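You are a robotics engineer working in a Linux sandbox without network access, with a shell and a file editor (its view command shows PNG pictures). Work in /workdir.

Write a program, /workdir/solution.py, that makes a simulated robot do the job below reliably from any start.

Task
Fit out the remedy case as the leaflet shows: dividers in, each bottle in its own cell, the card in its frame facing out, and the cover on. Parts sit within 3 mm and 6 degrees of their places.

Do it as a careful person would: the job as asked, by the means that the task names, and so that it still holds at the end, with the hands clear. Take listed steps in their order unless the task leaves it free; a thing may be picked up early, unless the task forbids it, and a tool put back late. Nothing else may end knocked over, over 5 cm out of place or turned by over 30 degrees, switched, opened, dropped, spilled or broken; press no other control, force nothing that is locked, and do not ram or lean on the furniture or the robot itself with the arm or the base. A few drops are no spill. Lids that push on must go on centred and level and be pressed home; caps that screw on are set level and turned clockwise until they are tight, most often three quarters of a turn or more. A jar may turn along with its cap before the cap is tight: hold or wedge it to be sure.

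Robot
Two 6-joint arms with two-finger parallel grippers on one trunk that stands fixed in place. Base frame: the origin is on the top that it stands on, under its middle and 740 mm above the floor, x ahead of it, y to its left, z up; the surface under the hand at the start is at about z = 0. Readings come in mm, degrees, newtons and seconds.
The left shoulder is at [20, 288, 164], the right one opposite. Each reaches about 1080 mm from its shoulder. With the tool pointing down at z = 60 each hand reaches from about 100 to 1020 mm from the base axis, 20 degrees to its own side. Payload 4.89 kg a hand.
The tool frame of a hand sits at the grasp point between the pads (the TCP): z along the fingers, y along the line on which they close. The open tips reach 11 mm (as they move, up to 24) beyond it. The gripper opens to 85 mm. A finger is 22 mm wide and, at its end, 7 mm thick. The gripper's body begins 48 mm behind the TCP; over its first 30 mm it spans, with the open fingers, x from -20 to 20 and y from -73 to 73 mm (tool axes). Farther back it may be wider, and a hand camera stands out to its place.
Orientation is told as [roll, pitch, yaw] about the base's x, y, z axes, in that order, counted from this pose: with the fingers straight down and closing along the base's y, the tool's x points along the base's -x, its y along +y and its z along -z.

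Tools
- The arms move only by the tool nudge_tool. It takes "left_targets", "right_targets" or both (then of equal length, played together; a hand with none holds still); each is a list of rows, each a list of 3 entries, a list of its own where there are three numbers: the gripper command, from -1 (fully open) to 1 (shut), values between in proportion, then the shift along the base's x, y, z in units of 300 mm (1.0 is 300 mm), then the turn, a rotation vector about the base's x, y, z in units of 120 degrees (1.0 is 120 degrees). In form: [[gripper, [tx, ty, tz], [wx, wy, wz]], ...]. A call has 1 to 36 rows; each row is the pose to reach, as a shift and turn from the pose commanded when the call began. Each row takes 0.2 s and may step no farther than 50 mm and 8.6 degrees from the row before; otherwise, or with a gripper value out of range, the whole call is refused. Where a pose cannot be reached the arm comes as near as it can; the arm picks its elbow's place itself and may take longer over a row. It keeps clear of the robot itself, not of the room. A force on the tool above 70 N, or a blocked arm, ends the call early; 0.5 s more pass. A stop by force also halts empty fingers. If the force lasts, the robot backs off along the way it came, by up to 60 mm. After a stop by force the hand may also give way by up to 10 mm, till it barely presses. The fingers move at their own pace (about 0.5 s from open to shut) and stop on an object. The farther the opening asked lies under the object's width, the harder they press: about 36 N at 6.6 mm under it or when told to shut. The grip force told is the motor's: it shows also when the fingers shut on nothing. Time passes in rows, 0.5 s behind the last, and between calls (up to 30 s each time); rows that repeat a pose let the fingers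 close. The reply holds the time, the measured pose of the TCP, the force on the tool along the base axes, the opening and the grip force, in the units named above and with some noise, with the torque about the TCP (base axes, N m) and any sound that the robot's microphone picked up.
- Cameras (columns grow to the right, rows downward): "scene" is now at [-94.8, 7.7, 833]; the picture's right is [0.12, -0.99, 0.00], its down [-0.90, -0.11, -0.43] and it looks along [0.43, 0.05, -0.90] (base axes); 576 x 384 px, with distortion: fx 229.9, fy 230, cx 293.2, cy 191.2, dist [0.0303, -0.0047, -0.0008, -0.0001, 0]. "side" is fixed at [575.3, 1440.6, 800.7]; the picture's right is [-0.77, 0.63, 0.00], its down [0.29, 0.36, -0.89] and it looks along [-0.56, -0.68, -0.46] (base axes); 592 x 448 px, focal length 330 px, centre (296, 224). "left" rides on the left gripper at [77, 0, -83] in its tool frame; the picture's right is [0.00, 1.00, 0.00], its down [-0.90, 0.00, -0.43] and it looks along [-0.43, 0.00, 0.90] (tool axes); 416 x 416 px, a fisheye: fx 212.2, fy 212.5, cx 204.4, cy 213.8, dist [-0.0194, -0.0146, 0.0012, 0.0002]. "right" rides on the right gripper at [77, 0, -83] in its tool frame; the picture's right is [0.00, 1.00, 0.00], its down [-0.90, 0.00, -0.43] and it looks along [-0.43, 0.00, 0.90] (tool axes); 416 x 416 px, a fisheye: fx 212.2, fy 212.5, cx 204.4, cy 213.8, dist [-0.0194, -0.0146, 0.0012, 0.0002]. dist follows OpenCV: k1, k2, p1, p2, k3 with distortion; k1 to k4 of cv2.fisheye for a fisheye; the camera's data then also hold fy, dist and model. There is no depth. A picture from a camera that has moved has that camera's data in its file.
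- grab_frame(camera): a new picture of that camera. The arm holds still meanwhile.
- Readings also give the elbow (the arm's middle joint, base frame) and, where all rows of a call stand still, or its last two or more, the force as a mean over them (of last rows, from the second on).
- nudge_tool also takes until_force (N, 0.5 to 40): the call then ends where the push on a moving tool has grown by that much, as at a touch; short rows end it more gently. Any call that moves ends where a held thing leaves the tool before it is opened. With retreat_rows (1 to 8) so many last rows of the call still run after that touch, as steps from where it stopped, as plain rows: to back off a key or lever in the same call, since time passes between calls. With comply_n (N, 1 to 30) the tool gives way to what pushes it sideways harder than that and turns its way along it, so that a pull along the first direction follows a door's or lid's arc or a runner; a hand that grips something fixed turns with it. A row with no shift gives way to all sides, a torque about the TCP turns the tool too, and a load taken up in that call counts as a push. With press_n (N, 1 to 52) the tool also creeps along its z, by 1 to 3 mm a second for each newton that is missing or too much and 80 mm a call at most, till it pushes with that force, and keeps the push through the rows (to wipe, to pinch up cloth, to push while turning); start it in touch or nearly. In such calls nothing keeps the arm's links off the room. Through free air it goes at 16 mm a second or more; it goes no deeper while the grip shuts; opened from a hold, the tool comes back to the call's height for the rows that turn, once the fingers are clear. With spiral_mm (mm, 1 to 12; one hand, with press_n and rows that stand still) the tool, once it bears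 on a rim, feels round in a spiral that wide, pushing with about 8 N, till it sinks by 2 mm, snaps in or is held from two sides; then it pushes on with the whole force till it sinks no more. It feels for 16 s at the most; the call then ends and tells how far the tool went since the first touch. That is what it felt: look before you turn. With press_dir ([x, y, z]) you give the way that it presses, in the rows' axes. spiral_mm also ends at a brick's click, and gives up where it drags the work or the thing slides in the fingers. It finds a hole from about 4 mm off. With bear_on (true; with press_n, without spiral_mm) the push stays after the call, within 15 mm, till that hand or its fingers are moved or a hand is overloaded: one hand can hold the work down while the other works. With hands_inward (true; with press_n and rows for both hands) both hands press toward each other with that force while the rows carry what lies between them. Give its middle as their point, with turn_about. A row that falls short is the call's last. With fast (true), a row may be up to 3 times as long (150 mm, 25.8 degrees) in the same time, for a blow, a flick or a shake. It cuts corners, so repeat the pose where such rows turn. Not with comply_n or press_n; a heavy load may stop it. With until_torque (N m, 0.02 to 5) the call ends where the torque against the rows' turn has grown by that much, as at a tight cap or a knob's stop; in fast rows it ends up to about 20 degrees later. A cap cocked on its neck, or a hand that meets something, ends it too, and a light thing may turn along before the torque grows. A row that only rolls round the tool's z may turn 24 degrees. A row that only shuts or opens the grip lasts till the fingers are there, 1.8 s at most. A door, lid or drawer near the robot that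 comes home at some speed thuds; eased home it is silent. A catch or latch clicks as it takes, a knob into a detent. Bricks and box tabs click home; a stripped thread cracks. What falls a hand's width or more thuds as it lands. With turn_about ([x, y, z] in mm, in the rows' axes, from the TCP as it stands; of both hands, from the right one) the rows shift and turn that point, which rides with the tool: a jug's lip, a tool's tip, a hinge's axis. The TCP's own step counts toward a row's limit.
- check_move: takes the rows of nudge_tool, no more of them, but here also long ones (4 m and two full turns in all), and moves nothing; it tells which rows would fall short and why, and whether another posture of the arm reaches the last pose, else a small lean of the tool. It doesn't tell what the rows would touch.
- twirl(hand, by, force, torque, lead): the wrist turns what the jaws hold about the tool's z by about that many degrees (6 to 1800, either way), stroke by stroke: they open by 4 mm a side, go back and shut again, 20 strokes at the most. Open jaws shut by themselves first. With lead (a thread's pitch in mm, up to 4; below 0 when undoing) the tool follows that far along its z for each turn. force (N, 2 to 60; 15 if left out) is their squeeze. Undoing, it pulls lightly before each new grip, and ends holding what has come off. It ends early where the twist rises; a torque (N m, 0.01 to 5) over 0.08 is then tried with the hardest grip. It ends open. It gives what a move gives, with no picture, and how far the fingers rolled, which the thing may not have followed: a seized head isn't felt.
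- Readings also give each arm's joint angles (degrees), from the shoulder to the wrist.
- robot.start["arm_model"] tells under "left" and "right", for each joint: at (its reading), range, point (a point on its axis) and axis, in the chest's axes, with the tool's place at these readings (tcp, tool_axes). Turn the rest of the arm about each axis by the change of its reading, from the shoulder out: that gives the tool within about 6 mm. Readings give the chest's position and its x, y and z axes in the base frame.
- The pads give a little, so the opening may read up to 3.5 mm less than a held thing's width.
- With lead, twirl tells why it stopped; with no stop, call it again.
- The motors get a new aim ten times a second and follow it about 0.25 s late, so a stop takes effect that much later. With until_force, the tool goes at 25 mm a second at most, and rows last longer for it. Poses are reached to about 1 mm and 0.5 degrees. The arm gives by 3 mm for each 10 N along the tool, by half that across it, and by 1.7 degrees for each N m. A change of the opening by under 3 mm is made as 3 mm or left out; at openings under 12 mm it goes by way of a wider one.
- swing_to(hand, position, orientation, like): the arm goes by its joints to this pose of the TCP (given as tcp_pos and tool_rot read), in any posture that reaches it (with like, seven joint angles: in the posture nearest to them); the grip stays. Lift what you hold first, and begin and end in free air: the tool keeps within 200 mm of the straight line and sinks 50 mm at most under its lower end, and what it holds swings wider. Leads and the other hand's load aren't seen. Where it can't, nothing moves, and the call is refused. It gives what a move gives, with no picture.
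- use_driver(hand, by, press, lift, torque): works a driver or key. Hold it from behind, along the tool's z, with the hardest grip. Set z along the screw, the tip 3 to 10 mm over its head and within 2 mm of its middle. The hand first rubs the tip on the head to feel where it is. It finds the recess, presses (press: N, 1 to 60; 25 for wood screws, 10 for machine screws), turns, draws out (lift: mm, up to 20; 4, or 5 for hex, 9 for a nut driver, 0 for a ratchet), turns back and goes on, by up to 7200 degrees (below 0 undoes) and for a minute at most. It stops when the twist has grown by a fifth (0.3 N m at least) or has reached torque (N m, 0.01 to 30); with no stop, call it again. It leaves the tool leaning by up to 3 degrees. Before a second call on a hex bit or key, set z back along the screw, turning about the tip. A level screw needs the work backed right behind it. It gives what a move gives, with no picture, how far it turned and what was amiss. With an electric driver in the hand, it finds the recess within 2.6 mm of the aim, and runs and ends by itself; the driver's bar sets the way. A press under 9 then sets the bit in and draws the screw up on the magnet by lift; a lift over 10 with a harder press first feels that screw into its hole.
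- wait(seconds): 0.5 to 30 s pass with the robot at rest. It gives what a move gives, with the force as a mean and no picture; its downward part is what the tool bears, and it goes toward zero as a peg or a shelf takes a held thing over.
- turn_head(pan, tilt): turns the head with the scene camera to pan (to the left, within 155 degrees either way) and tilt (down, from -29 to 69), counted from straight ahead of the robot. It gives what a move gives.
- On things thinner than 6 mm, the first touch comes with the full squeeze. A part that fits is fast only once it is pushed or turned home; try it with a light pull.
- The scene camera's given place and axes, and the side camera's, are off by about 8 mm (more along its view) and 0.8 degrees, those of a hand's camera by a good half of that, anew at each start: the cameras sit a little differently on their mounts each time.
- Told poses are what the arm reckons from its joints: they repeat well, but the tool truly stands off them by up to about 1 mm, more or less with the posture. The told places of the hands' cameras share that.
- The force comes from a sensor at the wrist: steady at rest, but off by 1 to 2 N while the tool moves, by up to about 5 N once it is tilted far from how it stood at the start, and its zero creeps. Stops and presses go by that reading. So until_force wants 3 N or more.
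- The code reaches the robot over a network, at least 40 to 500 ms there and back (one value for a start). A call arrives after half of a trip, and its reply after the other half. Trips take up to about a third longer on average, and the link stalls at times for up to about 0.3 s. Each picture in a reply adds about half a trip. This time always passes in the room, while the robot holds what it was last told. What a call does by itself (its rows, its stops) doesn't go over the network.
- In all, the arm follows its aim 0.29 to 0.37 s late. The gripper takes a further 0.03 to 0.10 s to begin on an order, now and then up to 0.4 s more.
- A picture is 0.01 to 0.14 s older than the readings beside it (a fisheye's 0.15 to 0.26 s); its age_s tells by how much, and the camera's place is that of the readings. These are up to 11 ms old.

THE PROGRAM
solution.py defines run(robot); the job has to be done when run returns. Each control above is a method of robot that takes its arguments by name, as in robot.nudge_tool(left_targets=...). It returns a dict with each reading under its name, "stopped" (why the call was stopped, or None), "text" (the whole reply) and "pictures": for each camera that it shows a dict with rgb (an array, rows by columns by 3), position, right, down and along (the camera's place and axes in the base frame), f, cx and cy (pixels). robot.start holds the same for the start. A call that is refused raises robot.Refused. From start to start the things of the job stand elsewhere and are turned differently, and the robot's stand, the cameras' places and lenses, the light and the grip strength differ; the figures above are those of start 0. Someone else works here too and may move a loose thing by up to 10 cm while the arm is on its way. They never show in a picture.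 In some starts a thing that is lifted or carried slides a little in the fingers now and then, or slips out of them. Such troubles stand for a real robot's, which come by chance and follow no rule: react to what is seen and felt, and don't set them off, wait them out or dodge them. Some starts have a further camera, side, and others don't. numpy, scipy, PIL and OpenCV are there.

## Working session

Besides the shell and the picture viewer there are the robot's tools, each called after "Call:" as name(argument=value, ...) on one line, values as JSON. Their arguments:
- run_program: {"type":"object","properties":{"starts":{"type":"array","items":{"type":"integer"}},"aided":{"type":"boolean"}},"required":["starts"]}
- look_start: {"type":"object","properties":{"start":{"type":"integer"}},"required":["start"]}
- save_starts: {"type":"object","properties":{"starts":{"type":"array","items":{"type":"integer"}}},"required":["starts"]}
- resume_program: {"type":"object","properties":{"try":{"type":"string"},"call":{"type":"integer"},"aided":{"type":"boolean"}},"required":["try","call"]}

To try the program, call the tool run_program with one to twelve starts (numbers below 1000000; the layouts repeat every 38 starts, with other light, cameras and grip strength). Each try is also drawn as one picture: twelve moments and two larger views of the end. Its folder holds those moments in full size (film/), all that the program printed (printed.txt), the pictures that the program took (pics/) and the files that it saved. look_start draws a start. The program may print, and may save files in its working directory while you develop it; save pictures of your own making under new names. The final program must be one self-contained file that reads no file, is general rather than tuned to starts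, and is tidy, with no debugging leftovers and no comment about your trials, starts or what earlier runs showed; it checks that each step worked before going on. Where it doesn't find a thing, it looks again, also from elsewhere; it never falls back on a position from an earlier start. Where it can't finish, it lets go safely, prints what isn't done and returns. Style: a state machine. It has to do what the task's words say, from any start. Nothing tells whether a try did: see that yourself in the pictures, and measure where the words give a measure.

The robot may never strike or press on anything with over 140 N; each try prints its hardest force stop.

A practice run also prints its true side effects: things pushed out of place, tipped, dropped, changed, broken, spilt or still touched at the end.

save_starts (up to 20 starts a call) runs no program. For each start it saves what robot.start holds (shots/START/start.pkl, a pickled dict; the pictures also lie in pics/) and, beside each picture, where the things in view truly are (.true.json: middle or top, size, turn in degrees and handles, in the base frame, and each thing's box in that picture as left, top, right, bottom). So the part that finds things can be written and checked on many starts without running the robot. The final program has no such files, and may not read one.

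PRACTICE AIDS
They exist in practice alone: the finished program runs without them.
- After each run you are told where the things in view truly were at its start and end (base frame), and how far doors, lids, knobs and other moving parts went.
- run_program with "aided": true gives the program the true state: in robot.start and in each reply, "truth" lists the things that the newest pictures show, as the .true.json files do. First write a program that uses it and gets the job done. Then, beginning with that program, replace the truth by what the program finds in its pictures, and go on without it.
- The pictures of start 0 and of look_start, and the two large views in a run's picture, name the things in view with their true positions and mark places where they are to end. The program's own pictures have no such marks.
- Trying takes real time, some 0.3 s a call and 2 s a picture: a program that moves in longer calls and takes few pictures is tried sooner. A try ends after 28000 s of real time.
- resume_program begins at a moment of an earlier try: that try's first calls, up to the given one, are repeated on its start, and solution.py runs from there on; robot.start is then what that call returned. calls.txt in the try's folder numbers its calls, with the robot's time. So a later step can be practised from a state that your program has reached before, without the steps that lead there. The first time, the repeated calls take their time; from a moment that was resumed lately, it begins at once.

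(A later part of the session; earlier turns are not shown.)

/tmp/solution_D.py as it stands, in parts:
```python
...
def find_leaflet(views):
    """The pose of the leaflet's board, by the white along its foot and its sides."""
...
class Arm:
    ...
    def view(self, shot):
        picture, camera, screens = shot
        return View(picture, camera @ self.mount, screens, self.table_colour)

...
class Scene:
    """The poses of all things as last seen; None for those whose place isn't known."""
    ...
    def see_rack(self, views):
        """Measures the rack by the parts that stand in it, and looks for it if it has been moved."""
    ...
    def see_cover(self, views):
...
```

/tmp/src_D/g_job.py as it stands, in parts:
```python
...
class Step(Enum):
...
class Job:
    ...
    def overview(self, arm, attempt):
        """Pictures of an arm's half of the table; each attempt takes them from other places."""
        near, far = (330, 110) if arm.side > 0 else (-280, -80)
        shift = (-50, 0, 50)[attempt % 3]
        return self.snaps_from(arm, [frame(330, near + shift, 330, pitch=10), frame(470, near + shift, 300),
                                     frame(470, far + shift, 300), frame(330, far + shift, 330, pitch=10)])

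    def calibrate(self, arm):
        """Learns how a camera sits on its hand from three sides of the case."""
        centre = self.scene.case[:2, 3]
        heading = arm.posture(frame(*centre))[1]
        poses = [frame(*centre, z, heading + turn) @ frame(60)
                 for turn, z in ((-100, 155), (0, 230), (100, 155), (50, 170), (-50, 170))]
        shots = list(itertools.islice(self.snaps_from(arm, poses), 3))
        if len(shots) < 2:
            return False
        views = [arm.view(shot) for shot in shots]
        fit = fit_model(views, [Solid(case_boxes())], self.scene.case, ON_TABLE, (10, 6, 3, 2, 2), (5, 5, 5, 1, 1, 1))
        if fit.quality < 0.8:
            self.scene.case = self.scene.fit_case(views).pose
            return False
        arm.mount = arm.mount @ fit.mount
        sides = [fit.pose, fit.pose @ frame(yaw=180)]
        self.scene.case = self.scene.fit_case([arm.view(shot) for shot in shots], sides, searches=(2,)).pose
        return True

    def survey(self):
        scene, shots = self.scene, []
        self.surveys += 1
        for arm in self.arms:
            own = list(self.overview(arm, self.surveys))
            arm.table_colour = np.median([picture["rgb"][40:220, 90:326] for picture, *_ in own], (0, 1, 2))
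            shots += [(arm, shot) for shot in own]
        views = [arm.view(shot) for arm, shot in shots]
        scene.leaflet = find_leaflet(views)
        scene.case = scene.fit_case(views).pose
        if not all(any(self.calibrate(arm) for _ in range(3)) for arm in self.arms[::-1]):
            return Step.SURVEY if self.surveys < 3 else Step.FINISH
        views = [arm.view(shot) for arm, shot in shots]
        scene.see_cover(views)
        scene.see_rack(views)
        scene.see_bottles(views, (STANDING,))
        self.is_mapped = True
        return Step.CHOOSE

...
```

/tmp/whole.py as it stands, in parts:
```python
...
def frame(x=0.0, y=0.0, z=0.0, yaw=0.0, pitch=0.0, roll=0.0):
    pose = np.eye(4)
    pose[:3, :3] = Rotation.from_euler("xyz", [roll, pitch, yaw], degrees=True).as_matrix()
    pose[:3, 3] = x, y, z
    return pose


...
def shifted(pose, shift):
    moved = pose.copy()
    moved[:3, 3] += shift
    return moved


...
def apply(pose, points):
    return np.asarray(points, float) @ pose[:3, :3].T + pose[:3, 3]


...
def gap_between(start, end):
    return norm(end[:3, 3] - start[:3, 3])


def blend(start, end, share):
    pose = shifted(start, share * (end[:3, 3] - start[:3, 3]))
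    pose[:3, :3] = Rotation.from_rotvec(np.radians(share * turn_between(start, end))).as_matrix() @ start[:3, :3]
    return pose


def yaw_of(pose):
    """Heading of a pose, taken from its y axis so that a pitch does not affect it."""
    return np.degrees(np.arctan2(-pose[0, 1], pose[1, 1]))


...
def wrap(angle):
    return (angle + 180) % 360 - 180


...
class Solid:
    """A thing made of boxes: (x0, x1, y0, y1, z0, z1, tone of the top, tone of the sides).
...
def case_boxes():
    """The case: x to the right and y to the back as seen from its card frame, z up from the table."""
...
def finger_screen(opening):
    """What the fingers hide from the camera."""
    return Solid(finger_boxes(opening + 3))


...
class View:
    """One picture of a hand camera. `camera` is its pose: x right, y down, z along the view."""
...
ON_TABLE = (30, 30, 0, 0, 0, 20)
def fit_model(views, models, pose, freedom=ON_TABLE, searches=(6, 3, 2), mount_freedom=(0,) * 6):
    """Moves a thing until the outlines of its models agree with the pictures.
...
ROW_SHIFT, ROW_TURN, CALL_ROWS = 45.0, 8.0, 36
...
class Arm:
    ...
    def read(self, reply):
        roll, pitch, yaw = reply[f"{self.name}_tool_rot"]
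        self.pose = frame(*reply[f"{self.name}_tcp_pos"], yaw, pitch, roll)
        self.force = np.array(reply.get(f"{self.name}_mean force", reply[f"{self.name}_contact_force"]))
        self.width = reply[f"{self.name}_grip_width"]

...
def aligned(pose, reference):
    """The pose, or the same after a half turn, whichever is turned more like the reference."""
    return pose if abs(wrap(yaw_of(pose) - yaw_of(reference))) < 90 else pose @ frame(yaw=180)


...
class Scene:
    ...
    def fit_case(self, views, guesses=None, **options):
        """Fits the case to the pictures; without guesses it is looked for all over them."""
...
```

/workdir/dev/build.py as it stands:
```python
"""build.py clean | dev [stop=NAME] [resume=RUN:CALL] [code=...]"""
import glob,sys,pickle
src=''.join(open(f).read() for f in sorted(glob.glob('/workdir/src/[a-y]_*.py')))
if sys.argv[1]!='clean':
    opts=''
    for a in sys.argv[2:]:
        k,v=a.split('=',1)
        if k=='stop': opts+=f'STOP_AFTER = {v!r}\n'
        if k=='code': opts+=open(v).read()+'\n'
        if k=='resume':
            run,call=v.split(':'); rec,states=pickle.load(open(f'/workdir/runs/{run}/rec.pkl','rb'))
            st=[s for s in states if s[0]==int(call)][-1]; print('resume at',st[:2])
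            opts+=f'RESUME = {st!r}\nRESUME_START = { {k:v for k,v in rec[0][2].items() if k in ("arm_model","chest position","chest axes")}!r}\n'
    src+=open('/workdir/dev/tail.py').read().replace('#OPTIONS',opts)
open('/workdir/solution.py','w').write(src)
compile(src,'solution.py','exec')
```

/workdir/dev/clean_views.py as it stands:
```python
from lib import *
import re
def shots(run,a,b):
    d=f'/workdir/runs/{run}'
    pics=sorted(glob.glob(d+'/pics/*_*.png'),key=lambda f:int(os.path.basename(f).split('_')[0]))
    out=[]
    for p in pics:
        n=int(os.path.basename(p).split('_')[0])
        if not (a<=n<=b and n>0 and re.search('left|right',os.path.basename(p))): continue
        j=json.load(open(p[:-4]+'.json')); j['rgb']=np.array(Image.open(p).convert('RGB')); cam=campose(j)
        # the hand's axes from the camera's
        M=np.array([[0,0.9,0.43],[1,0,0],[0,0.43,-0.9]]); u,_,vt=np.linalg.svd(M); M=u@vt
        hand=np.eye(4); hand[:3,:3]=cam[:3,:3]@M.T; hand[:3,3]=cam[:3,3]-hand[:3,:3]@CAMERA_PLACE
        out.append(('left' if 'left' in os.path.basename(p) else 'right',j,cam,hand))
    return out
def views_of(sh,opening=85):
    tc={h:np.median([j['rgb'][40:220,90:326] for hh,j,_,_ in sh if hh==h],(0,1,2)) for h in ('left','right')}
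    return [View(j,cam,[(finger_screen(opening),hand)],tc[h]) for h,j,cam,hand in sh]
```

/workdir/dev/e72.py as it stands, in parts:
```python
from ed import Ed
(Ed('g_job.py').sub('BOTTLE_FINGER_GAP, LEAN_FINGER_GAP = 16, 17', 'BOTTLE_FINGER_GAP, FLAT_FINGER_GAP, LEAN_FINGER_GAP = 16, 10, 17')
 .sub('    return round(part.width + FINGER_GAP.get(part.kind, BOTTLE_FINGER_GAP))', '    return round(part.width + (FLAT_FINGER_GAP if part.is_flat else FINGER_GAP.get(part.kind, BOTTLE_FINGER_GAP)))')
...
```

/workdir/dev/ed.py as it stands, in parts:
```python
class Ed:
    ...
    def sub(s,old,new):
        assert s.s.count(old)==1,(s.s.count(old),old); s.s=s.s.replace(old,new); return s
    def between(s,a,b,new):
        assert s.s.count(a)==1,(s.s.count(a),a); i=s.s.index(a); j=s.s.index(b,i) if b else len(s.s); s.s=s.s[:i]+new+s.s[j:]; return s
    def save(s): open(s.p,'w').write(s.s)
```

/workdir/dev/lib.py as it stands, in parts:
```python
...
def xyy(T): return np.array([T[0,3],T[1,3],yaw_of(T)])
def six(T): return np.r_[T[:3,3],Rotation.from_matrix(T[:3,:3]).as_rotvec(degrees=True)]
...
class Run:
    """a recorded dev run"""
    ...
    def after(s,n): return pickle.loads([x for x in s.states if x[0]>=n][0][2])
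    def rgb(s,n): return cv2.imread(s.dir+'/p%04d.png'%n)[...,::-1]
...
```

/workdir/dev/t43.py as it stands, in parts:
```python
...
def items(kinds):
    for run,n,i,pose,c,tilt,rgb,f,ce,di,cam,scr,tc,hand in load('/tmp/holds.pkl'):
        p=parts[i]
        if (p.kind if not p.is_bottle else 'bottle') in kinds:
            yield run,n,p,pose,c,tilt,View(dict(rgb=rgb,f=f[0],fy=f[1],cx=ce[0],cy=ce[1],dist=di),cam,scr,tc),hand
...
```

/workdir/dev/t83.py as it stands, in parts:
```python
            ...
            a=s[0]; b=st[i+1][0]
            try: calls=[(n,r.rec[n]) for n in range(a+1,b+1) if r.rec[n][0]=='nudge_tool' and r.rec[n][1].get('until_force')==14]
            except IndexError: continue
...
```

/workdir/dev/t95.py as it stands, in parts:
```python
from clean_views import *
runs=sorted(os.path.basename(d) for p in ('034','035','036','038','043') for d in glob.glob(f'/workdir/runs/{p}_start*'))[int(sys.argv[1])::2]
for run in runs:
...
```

```bash
cd /workdir; cat > dev/e73.py <<'EOF'
from ed import Ed
Ed('g_job.py').sub('''        scene.case = scene.fit_case(views).pose
        if not all(''','''        # The two cameras disagree until they are calibrated, so each looks for the case by itself.
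        fits = [scene.fit_case([view for view, (owner, _) in zip(views, shots) if owner is arm]) for arm in self.arms]
        scene.case = scene.fit_case(views, [max(fits, key=lambda fit: fit.merit).pose]).pose
        if not all(''').save()
EOF
cd dev; python3 e73.py; cd ..; python3 - <<'EOF'
import glob,re,numpy as np,collections
Q=collections.defaultdict(list); M=[]
for f in glob.glob('/workdir/runs/0[34]*/log.txt'):
    for l in open(f):
        m=re.match(r'\s+fit (\w+) q ([\d.]+) n (\d+)',l)
        if m: Q[m.group(1)].append((float(m.group(2)),int(m.group(3)),f.split('/')[3]))
print({k:len(v) for k,v in Q.items()})
c=[x for x in Q['calibrate']]
by=collections.defaultdict(list)
for q,n,r in c: by[r].append(q)
print(collections.Counter(len(v) for v in by.values()))
first=sorted((min(v[0],v[3]),r) for r,v in by.items() if len(v)==6); print(first[:12])
print({r:v for r,v in by.items() if len(v)!=6})
EOF
```

```text
{'survey': 279, 'calibrate': 558, 'find_cover': 522, 'nlargest': 646, 'fit_in_slot': 10803, 'see_rack': 671, 'see_hold': 2755, 'see_case': 3733, 'offset_in_case': 2368, 'see_bottle': 1016, 'fit_flat': 156, 'see_part': 388}
Counter({6: 93})
[(0.88, '031_start59'), (0.88, '036_start88'), (0.88, '036_start91'), (0.88, '036_start94'), (0.88, '043_start114'), (0.89, '030_start42'), (0.89, '030_start44'), (0.89, '030_start47'), (0.89, '030_start48'), (0.89, '030_start49'), (0.89, '030_start51'), (0.89, '030_start53')]
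{}
```

```bash
cd /workdir; cat > dev/e74.py <<'EOF'
from ed import Ed
Ed('g_job.py').between('''    def survey(self):''','''        scene.see_cover(views)
        scene.see_rack(views)
        scene.see_bottles''','''    def survey(self):
        scene, shots = self.scene, {}
        self.surveys += 1
        for arm in self.arms:
            shots[arm] = list(self.overview(arm, self.surveys))
            arm.table_colour = np.median([picture["rgb"][40:220, 90:326] for picture, *_ in shots[arm]], (0, 1, 2))
        left, right = ([arm.view(shot) for shot in shots[arm]] for arm in self.arms)
        scene.leaflet = find_leaflet(left + right)
        # The two cameras disagree until they are calibrated, so each looks for the case by itself.
        found = max(scene.fit_case(left), scene.fit_case(right), key=lambda fit: fit.merit)
        scene.case = scene.fit_case(left + right, [found.pose]).pose
        if not all(any(self.calibrate(arm) for _ in range(3)) for arm in self.arms[::-1]):
            return Step.SURVEY if self.surveys < 3 else Step.FINISH
        views = [arm.view(shot) for arm in self.arms for shot in shots[arm]]
''').save()
EOF
cd dev; python3 e74.py; cat > t96.py <<'EOF'
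from clean_views import *
for a,b in ((1,33),(34,67),(68,101)):
    vs=views_of(shots('044_start2009',a,b)); scene=Scene(); left,right=vs[:4],vs[4:]
    scene.leaflet=find_leaflet(vs)
    found = max(scene.fit_case(left), scene.fit_case(right), key=lambda fit: fit.merit)
    print(xyy(scene.fit_case(left + right, [found.pose]).pose))
# the survey state itself, replayed on a recorded run
r=Run('043_start114'); n=[0]
class R:
    start=r.rec[0][2]; Refused=KeyError
    def __getattr__(s,name):
        def call(**kw):
            n[0]+=1; nm,_,rep=r.rec[n[0]]; assert nm==name,(n[0],nm,name); rep=dict(rep)
            if name=='grab_frame': rep['pictures']={c:dict(p,rgb=r.rgb(n[0])) for c,p in rep['pictures'].items()}
            return rep
        return call
job=Job(R()); print(job.survey(),n,xyy(job.scene.case),sum(p.pose is not None for p in job.scene.parts), xyy(r.job(49).scene.case))
EOF
python3 t96.py; cd ..; python3 dev/build.py clean; awk 'length>120' solution.py; diff /tmp/solution_D.py solution.py
```

```text
[301.11  -5.8   87.53]
[301.13  -4.56  87.67]
[301.05  -4.7   87.47]
1418c1418
<         scene, shots = self.scene, []
---
>         scene, shots = self.scene, {}
1421,1426c1421,1427
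<             own = list(self.overview(arm, self.surveys))
<             arm.table_colour = np.median([picture["rgb"][40:220, 90:326] for picture, *_ in own], (0, 1, 2))
<             shots += [(arm, shot) for shot in own]
<         views = [arm.view(shot) for arm, shot in shots]
<         scene.leaflet = find_leaflet(views)
<         scene.case = scene.fit_case(views).pose
---
>             shots[arm] = list(self.overview(arm, self.surveys))
>             arm.table_colour = np.median([picture["rgb"][40:220, 90:326] for picture, *_ in shots[arm]], (0, 1, 2))
>         left, right = ([arm.view(shot) for shot in shots[arm]] for arm in self.arms)
>         scene.leaflet = find_leaflet(left + right)
>         # The two cameras disagree until they are calibrated, so each looks for the case by itself.
>         found = max(scene.fit_case(left), scene.fit_case(right), key=lambda fit: fit.merit)
>         scene.case = scene.fit_case(left + right, [found.pose]).pose
1429c1430
<         views = [arm.view(shot) for arm, shot in shots]
---
>         views = [arm.view(shot) for arm in self.arms for shot in shots[arm]]
Traceback (most recent call last):
  File "/workdir/dev/t96.py", line 17, in <module>
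    job=Job(R()); print(job.survey(),n,xyy(job.scene.case),sum(p.pose is not None for p in job.scene.parts), xyy(r.job(49).scene.case))
                        ~~~~~~~~~~^^
  File "/tmp/whole.py", line 1428, in survey
    if not all(any(self.calibrate(arm) for _ in range(3)) for arm in self.arms[::-1]):
           ~~~^^^^^^^^^^^^^^^^^^^^^^^^^^^^^^^^^^^^^^^^^^^^^^^^^^^^^^^^^^^^^^^^^^^^^^^
  File "/tmp/whole.py", line 1428, in <genexpr>
    if not all(any(self.calibrate(arm) for _ in range(3)) for arm in self.arms[::-1]):
               ~~~^^^^^^^^^^^^^^^^^^^^^^^^^^^^^^^^^^^^^^^
  File "/tmp/whole.py", line 1428, in <genexpr>
    if not all(any(self.calibrate(arm) for _ in range(3)) for arm in self.arms[::-1]):
                   ~~~~~~~~~~~~~~^^^^^
  File "/tmp/whole.py", line 1404, in calibrate
    shots = list(itertools.islice(self.snaps_from(arm, poses), 3))
  File "/tmp/whole.py", line 1387, in <genexpr>
    return (arm.snap() for pose in poses if arm.reaches(pose) and self.travel(arm, pose))
                                                                  ~~~~~~~~~~~^^^^^^^^^^^
  File "/tmp/whole.py", line 1381, in travel
    if self.lead(arm, goal, beyond):
       ~~~~~~~~~^^^^^^^^^^^^^^^^^^^
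  File "/tmp/whole.py", line 1351, in lead
    if arm.can_follow([*keys, *beyond]):
       ~~~~~~~~~~~~~~^^^^^^^^^^^^^^^^^^
  File "/tmp/whole.py", line 892, in can_follow
    reply = self.robot.check_move(**self.targets(poses))
  File "/workdir/dev/t96.py", line 13, in call
    n[0]+=1; nm,_,rep=r.rec[n[0]]; assert nm==name,(n[0],nm,name); rep=dict(rep)
                                          ^^^^^^^^
AssertionError: (34, 'grab_frame', 'check_move')
```

```bash
cd /workdir/dev; grep -m4 "fit survey" ../runs/043_start114/log.txt; grep -E "^  #3[0-4] " ../runs/043_start114/log.txt | cut -c1-120; cat > t97.py <<'EOF'
from lib import *
for run in ('043_start114','043_start118','038_start100'):
    r=Run(run); n=[0]
    class R:
        start=r.rec[0][2]; Refused=KeyError
        def __getattr__(s,name):
            def call(**kw):
                n[0]+=1; nm,_,rep=r.rec[n[0]]; assert nm==name,(n[0],nm,name); rep=dict(rep)
                if name=='grab_frame': rep['pictures']={c:dict(p,rgb=r.rgb(n[0])) for c,p in rep['pictures'].items()}
                return rep
            return call
    job=Job(R()); cal=job.calibrate
    def c(arm): print('  first estimate',xyy(job.scene.case)); return cal(arm)
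    job.calibrate=c
    def follow(self,poses,step=ROW_SHIFT,settle=1,_f=Arm.follow,**o): _f(self,poses,step,settle,**o); return True
    for a in job.arms: a.follow=follow.__get__(a)
    print(run,job.survey(),n,xyy(job.scene.case),sum(p.pose is not None for p in job.scene.parts),'recorded',xyy(r.job(n[0]+2).scene.case))
EOF
python3 t97.py
```

```text
     fit survey q 0.32 n 3420 at [261.4, 44.0, 0.0, 0.0, 0.0, 94.4] moved [-0.0, 1.4, 0.0, 0.0, 0.0, -1.6]
     fit survey q 0.27 n 2958 at [242.9, 236.4, 0.0, 0.0, 0.0, 0.7] moved [-2.2, 2.3, 0.0, 0.0, 0.0, -2.3]
     fit survey q 0.27 n 2902 at [243.8, 236.4, 0.0, 0.0, 0.0, -179.6] moved [-0.8, -4.7, 0.0, 0.0, 0.0, 3.4]
  #30 40s r rows 10  pos [301.2, -1.0, 154.8] rot [-0.1, -0.1, -48.8] F [0.1, 0.2, 0.4] T [-0.04, 0.0, 0.01] w 85.3 
  #31 grab_frame
  #33 45s r rows 17  pos [299.3, 90.6, 229.5] rot [-0.1, 0.0, 51.0] F [-0.3, 0.3, 0.2] T [-0.04, -0.07, 0.0] w 85.3 
  #34 grab_frame
  first estimate [266.36  44.59  94.33]
  first estimate [261.08  46.89 -85.92]
043_start114 Step.CHOOSE [48] [260.68  46.86 -85.15] 19 recorded [260.68  46.86 -85.15]
  first estimate [319.14  47.83  88.05]
  first estimate [320.65  46.43 -92.07]
043_start118 Step.CHOOSE [48] [320.62  46.39 -91.92] 19 recorded [320.62  46.39 -91.92]
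  first estimate [318.21 -96.6   91.61]
  first estimate [ 298.4  -106.03   91.33]
Traceback (most recent call last):
  File "/workdir/dev/t97.py", line 17, in <module>
    print(run,job.survey(),n,xyy(job.scene.case),sum(p.pose is not None for p in job.scene.parts),'recorded',xyy(r.job(n[0]+2).scene.case))
              ~~~~~~~~~~^^
  File "/tmp/whole.py", line 1428, in survey
    if not all(any(self.calibrate(arm) for _ in range(3)) for arm in self.arms[::-1]):
           ~~~^^^^^^^^^^^^^^^^^^^^^^^^^^^^^^^^^^^^^^^^^^^^^^^^^^^^^^^^^^^^^^^^^^^^^^^
  File "/tmp/whole.py", line 1428, in <genexpr>
    if not all(any(self.calibrate(arm) for _ in range(3)) for arm in self.arms[::-1]):
               ~~~^^^^^^^^^^^^^^^^^^^^^^^^^^^^^^^^^^^^^^^
  File "/tmp/whole.py", line 1428, in <genexpr>
    if not all(any(self.calibrate(arm) for _ in range(3)) for arm in self.arms[::-1]):
                   ~~~~~~~~~~~~~~^^^^^
  File "/workdir/dev/t97.py", line 13, in c
    def c(arm): print('  first estimate',xyy(job.scene.case)); return cal(arm)
                                                                      ~~~^^^^^
  File "/tmp/whole.py", line 1404, in calibrate
    shots = list(itertools.islice(self.snaps_from(arm, poses), 3))
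  File "/tmp/whole.py", line 1387, in <genexpr>
    return (arm.snap() for pose in poses if arm.reaches(pose) and self.travel(arm, pose))
            ~~~~~~~~^^
  File "/tmp/whole.py", line 925, in snap
    reply = self.robot.grab_frame(camera=self.name)
  File "/workdir/dev/t97.py", line 8, in call
    n[0]+=1; nm,_,rep=r.rec[n[0]]; assert nm==name,(n[0],nm,name); rep=dict(rep)
                                          ^^^^^^^^
AssertionError: (40, 'check_move', 'grab_frame')
```

```bash
cd /workdir/dev; cat > t98.py <<'EOF'
from clean_views import *
runs='038_start100 038_start109 043_start112 043_start113 043_start114 038_start105 036_start91 036_start95 034_start73 034_start67 043_start116 044_start2009 036_start89 034_start71 036_start99 043_start115 034_start75 036_start88'.split()[int(sys.argv[1])::2]
for run in runs:
    sh=shots(run,1,62) if '2009' not in run else shots(run,1,33)+shots(run,102,128)
    tc={h:np.median([j['rgb'][40:220,90:326] for hh,j,_,_ in sh[:8] if hh==h],(0,1,2)) for h in ('left','right')}
    vs=[View(j,cam,[(finger_screen(85),hand)],tc[h]) for h,j,cam,hand in sh[:14]]
    scene=Scene(); scene.leaflet=find_leaflet(vs[:8]); left,right=vs[:4],vs[4:8]
    fits=sorted((scene.fit_case(left), scene.fit_case(right)), key=lambda fit: -fit.merit)
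    starts={'joint':scene.fit_case(vs[:8],[fits[0].pose]).pose,'mean':blend(fits[0].pose,aligned(fits[1].pose,fits[0].pose),0.5)}
    out=[]
    for name,case in starts.items():
        scene.case=case; qs=[]
        for _ in range(2):
            fit=fit_model(vs[8:11],[Solid(case_boxes())],scene.case,ON_TABLE,(10,6,3,2,2),(5,5,5,1,1,1)); qs.append(round(fit.quality,2))
            if fit.quality>=0.8: break
            scene.case=scene.fit_case(vs[8:11]).pose
        out.append((name,round(gap_between(case,fit.pose)),qs))
    print(run,out,flush=True)
EOF
(OMP_NUM_THREADS=1 python3 t98.py 0 > /tmp/a0.txt 2>&1 &) ; sleep 2; OMP_NUM_THREADS=1 python3 t98.py 1 > /tmp/a1.txt 2>&1; sleep 4; cat /tmp/a0.txt /tmp/a1.txt
```

```text
038_start100 [('joint', 22, [0.47, 0.52]), ('mean', 3, [0.9])]
043_start112 [('joint', 6, [0.9]), ('mean', 5, [0.9])]
043_start114 [('joint', 6, [0.88]), ('mean', 6, [0.88])]
036_start91 [('joint', 5, [0.88]), ('mean', 8, [0.88])]
034_start73 [('joint', 9, [0.9]), ('mean', 9, [0.9])]
043_start116 [('joint', 7, [0.89]), ('mean', 8, [0.89])]
036_start89 [('joint', 9, [0.89]), ('mean', 4, [0.89])]
036_start99 [('joint', 2, [0.95]), ('mean', 5, [0.95])]
034_start75 [('joint', 7, [0.89]), ('mean', 6, [0.89])]
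038_start109 [('joint', 5, [0.89]), ('mean', 8, [0.89])]
043_start113 [('joint', 11, [0.9]), ('mean', 7, [0.9])]
038_start105 [('joint', 5, [0.89]), ('mean', 7, [0.89])]
036_start95 [('joint', 9, [0.9]), ('mean', 5, [0.9])]
034_start67 [('joint', 5, [0.9]), ('mean', 6, [0.9])]
044_start2009 [('joint', 8, [0.89]), ('mean', 2, [0.89])]
034_start71 [('joint', 8, [0.9]), ('mean', 3, [0.9])]
043_start115 [('joint', 4, [0.89]), ('mean', 6, [0.89])]
036_start88 [('joint', 8, [0.88]), ('mean', 8, [0.88])]
```

```bash
cd /workdir/dev; cat > t99.py <<'EOF'
from clean_views import *
runs='038_start100 044_start2009 043_start113 043_start114 038_start105 036_start91 036_start95 034_start73'.split()[int(sys.argv[1])::2]
model=[Solid(case_boxes())]
for run in runs:
    sh=shots(run,1,62) if '2009' not in run else shots(run,1,33)+shots(run,102,128)
    tc={h:np.median([j['rgb'][40:220,90:326] for hh,j,_,_ in sh[:8] if hh==h],(0,1,2)) for h in ('left','right')}
    vs=[View(j,cam,[(finger_screen(85),hand)],tc[h]) for h,j,cam,hand in sh[:14]]
    scene=Scene(); scene.leaflet=find_leaflet(vs[:8])
    a,b=scene.fit_case(vs[:4]).pose,scene.fit_case(vs[4:8]).pose
    f=fit_model(vs[8:11],model,blend(a,aligned(b,a),.5),ON_TABLE,(10,6,3,2,2),(5,5,5,1,1,1)); true=f.pose
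    out=[]
    for searches in ((10,6,3,2,2),(18,14,10,6,3,2,2)):
        out.append(' '.join('%.2f'%fit_model(vs[8:11],model,shifted(true,apply(frame(yaw=ang),[d,0,0])),ON_TABLE,searches,(5,5,5,1,1,1)).quality for d,ang in ((0,0),(12,0),(12,120),(12,240),(20,60),(20,180),(20,300))))
    print(run,six(f.mount).round(1),'|',' | '.join(out),flush=True)
EOF
(OMP_NUM_THREADS=1 python3 t99.py 0 > /tmp/a0.txt 2>&1 &) ; sleep 2; OMP_NUM_THREADS=1 python3 t99.py 1 > /tmp/a1.txt 2>&1; sleep 4; cat /tmp/a0.txt /tmp/a1.txt
```

```text
038_start100 [ 4.5  5.   8.1 -0.2 -0.1 -0.1] | 0.90 0.48 0.51 0.52 0.34 0.31 0.36 | 0.90 0.90 0.89 0.89 0.90 0.90 0.90
043_start113 [ 1.9  3.8 -9.8 -0.3  0.  -0. ] | 0.90 0.90 0.90 0.90 0.34 0.33 0.37 | 0.90 0.90 0.90 0.90 0.90 0.90 0.90
038_start105 [ 3.   2.3 -5.4 -0.2  0.5  0.1] | 0.89 0.89 0.89 0.89 0.51 0.39 0.50 | 0.89 0.89 0.89 0.89 0.89 0.89 0.89
036_start95 [ 1.5  2.3  1.4 -0.6  0.5  0.4] | 0.90 0.90 0.90 0.55 0.53 0.35 0.51 | 0.90 0.90 0.90 0.90 0.90 0.90 0.90
044_start2009 [-1.6 -4.  13.2 -0.4 -0.2 -0.1] | 0.89 0.89 0.89 0.89 0.26 0.31 0.19 | 0.89 0.89 0.89 0.89 0.89 0.89 0.89
043_start114 [-2.2 -2.5 -6.3 -0.   0.1  0.1] | 0.88 0.88 0.88 0.88 0.52 0.35 0.38 | 0.88 0.88 0.88 0.88 0.88 0.88 0.88
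036_start91 [ 1.7 -1.6 -3.8  0.2 -0.   0.1] | 0.88 0.88 0.88 0.88 0.44 0.41 0.35 | 0.88 0.88 0.88 0.88 0.88 0.88 0.88
034_start73 [ 6.   1.9  5.3 -0.5 -0.2 -0.1] | 0.90 0.90 0.90 0.90 0.33 0.52 0.52 | 0.90 0.90 0.90 0.90 0.90 0.90 0.90
```

```bash
cd /workdir; cat > dev/e75.py <<'EOF'
from ed import Ed
(Ed('g_job.py').sub('''        found = max(scene.fit_case(left), scene.fit_case(right), key=lambda fit: fit.merit)
        scene.case = scene.fit_case(left + right, [found.pose]).pose
''','''        worse, better = (fit.pose for fit in sorted(map(scene.fit_case, (left, right)), key=lambda fit: fit.merit))
        is_same = gap_between(better, worse) < 30
        scene.case = shifted(better, (worse - better)[:3, 3] / 2) if is_same else better
''').sub('''        fit = fit_model(views, [Solid(case_boxes())], self.scene.case, ON_TABLE, (10, 6, 3, 2, 2), (5, 5, 5, 1, 1, 1))
''','''        fit = fit_model(views, [Solid(case_boxes())], self.scene.case, searches=(18, 14, 10, 6, 3, 2, 2),
                        mount_freedom=(5, 5, 5, 1, 1, 1))
''').save())
EOF
cd dev; python3 e75.py; cat > t100.py <<'EOF'
from lib import *
runs=sorted(os.path.basename(d) for p in ('034','035','036','038','043') for d in glob.glob(f'/workdir/runs/{p}_start*'))[int(sys.argv[1])::2]
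class Stop(Exception): pass
for run in runs:
    r=Run(run); pics=[n for n in range(1,70) if r.rec[n][0]=='grab_frame'][:14]; k=[0]
    class R:
        start=r.rec[0][2]; Refused=KeyError
        def grab_frame(s,camera):
            n=pics[k[0]]; k[0]+=1; assert r.rec[n][1]['camera']==camera
            job.arms[camera=='right'].read([x for x in r.rec[:n] if x[0]=='nudge_tool'][-1][2])
            return {'pictures':{c:dict(p,rgb=r.rgb(n)) for c,p in r.rec[n][2]['pictures'].items()}}
    job=Job(R()); job.travel=lambda *a:True
    for a in job.arms: a.reaches=lambda *a:True
    def stop(*a): raise Stop
    job.scene.see_cover=stop
    try: job.survey(); print(run,'NO')
    except Stop:
        st=r.after(pics[-1]); old=st['scene']['case']
        print(run[-8:],'%.1f/%.1f'%(gap_between(old,job.scene.case),abs(wrap(yaw_of(old)-yaw_of(job.scene.case)))),' '.join('%.1f'%gap_between(a.mount,b['mount']) for a,b in zip(job.arms,st['arms'])),flush=True)
    except Exception as e: print(run,'ERR',repr(e),k)
EOF
python3 -c "import lib"; (OMP_NUM_THREADS=1 python3 t100.py 0 > /tmp/a0.txt 2>&1 &) ; sleep 2; OMP_NUM_THREADS=1 python3 t100.py 1 > /tmp/a1.txt 2>&1; sleep 8; paste /tmp/a0.txt /tmp/a1.txt
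```

```text
_start62 0.0/0.0 0.0 0.0	_start65 0.0/0.0 0.0 0.0
_start66 0.0/0.0 0.0 0.0	_start67 0.0/0.0 0.0 0.0
_start68 0.0/0.0 0.0 0.0	_start69 0.0/0.0 0.0 0.0
_start70 0.0/0.0 0.0 0.0	_start71 0.0/0.0 0.0 0.0
_start72 0.0/0.0 0.0 0.0	_start73 0.0/0.0 0.0 0.0
_start74 0.0/0.0 0.0 0.0	_start75 0.0/0.0 0.0 0.0
_start76 0.0/0.0 0.0 0.0	_start77 0.0/0.0 0.0 0.0
_start78 0.0/0.0 0.0 0.0	_start79 0.0/0.0 0.0 0.1
_start80 0.0/0.0 0.0 0.0	_start81 0.0/0.0 0.0 0.0
_start82 0.0/0.0 0.0 0.0	_start83 0.0/0.0 0.0 0.0
_start84 0.0/0.0 0.0 0.0	_start85 0.0/0.0 0.0 0.0
_start86 0.0/0.0 0.0 0.0	_start87 0.0/0.0 0.0 0.0
_start88 0.0/0.0 0.0 0.0	_start89 0.0/0.0 0.0 0.0
_start90 0.0/0.0 0.0 0.0	_start91 0.0/0.0 0.0 0.0
_start92 0.0/0.0 0.0 0.0	_start93 0.0/0.0 0.0 0.0
_start94 0.0/0.0 0.0 0.0	_start95 0.0/0.0 0.0 0.0
_start96 0.0/0.0 0.0 0.0	_start97 0.0/0.0 0.0 0.0
_start98 0.0/0.0 0.0 0.0	_start99 0.0/0.0 0.0 0.0
start100 0.0/0.0 0.0 0.0	start101 0.0/0.0 0.0 0.0
start102 0.0/0.0 0.0 0.0	start103 0.0/0.0 0.0 0.0
start104 0.0/0.0 0.0 0.0	start105 0.0/0.0 0.0 0.0
start106 0.0/0.0 0.0 0.1	start107 0.0/0.0 0.0 0.0
start108 0.0/0.0 0.0 0.0	start109 0.0/0.0 0.0 0.0
start110 0.0/0.0 0.0 0.0	start111 0.0/0.0 0.0 0.0
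start112 0.0/0.0 0.0 0.0	start113 0.0/0.0 0.0 0.0
start114 0.0/0.0 0.0 0.0	start115 0.0/0.0 0.0 0.0
start116 0.0/0.0 0.0 0.0	start117 0.0/0.0 0.0 0.0
start118 0.0/0.0 0.0 0.0	start119 0.0/0.0 0.0 0.0
```

```bash
cd /workdir; python3 dev/build.py clean; awk 'length>120' solution.py; grep -n "truth\|open(\|pickle" solution.py; rm -rf /tmp/src_E; cp -r src /tmp/src_E; cp solution.py /tmp/solution_E.py; sed -n '/def calibrate/,/return Step.CHOOSE/p' solution.py
```

```text
    def calibrate(self, arm):
        """Learns how a camera sits on its hand from three sides of the case."""
        centre = self.scene.case[:2, 3]
        heading = arm.posture(frame(*centre))[1]
        poses = [frame(*centre, z, heading + turn) @ frame(60)
                 for turn, z in ((-100, 155), (0, 230), (100, 155), (50, 170), (-50, 170))]
        shots = list(itertools.islice(self.snaps_from(arm, poses), 3))
        if len(shots) < 2:
            return False
        views = [arm.view(shot) for shot in shots]
        fit = fit_model(views, [Solid(case_boxes())], self.scene.case, searches=(18, 14, 10, 6, 3, 2, 2),
                        mount_freedom=(5, 5, 5, 1, 1, 1))
        if fit.quality < 0.8:
            self.scene.case = self.scene.fit_case(views).pose
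            return False
        arm.mount = arm.mount @ fit.mount
        sides = [fit.pose, fit.pose @ frame(yaw=180)]
        self.scene.case = self.scene.fit_case([arm.view(shot) for shot in shots], sides, searches=(2,)).pose
        return True

    def survey(self):
        scene, shots = self.scene, {}
        self.surveys += 1
        for arm in self.arms:
            shots[arm] = list(self.overview(arm, self.surveys))
            arm.table_colour = np.median([picture["rgb"][40:220, 90:326] for picture, *_ in shots[arm]], (0, 1, 2))
        left, right = ([arm.view(shot) for shot in shots[arm]] for arm in self.arms)
        scene.leaflet = find_leaflet(left + right)
        # The two cameras disagree until they are calibrated, so each looks for the case by itself.
        worse, better = (fit.pose for fit in sorted(map(scene.fit_case, (left, right)), key=lambda fit: fit.merit))
        is_same = gap_between(better, worse) < 30
        scene.case = shifted(better, (worse - better)[:3, 3] / 2) if is_same else better
        if not all(any(self.calibrate(arm) for _ in range(3)) for arm in self.arms[::-1]):
            return Step.SURVEY if self.surveys < 3 else Step.FINISH
        views = [arm.view(shot) for arm in self.arms for shot in shots[arm]]
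        scene.see_cover(views)
        scene.see_rack(views)
        scene.see_bottles(views, (STANDING,))
        self.is_mapped = True
        return Step.CHOOSE
```

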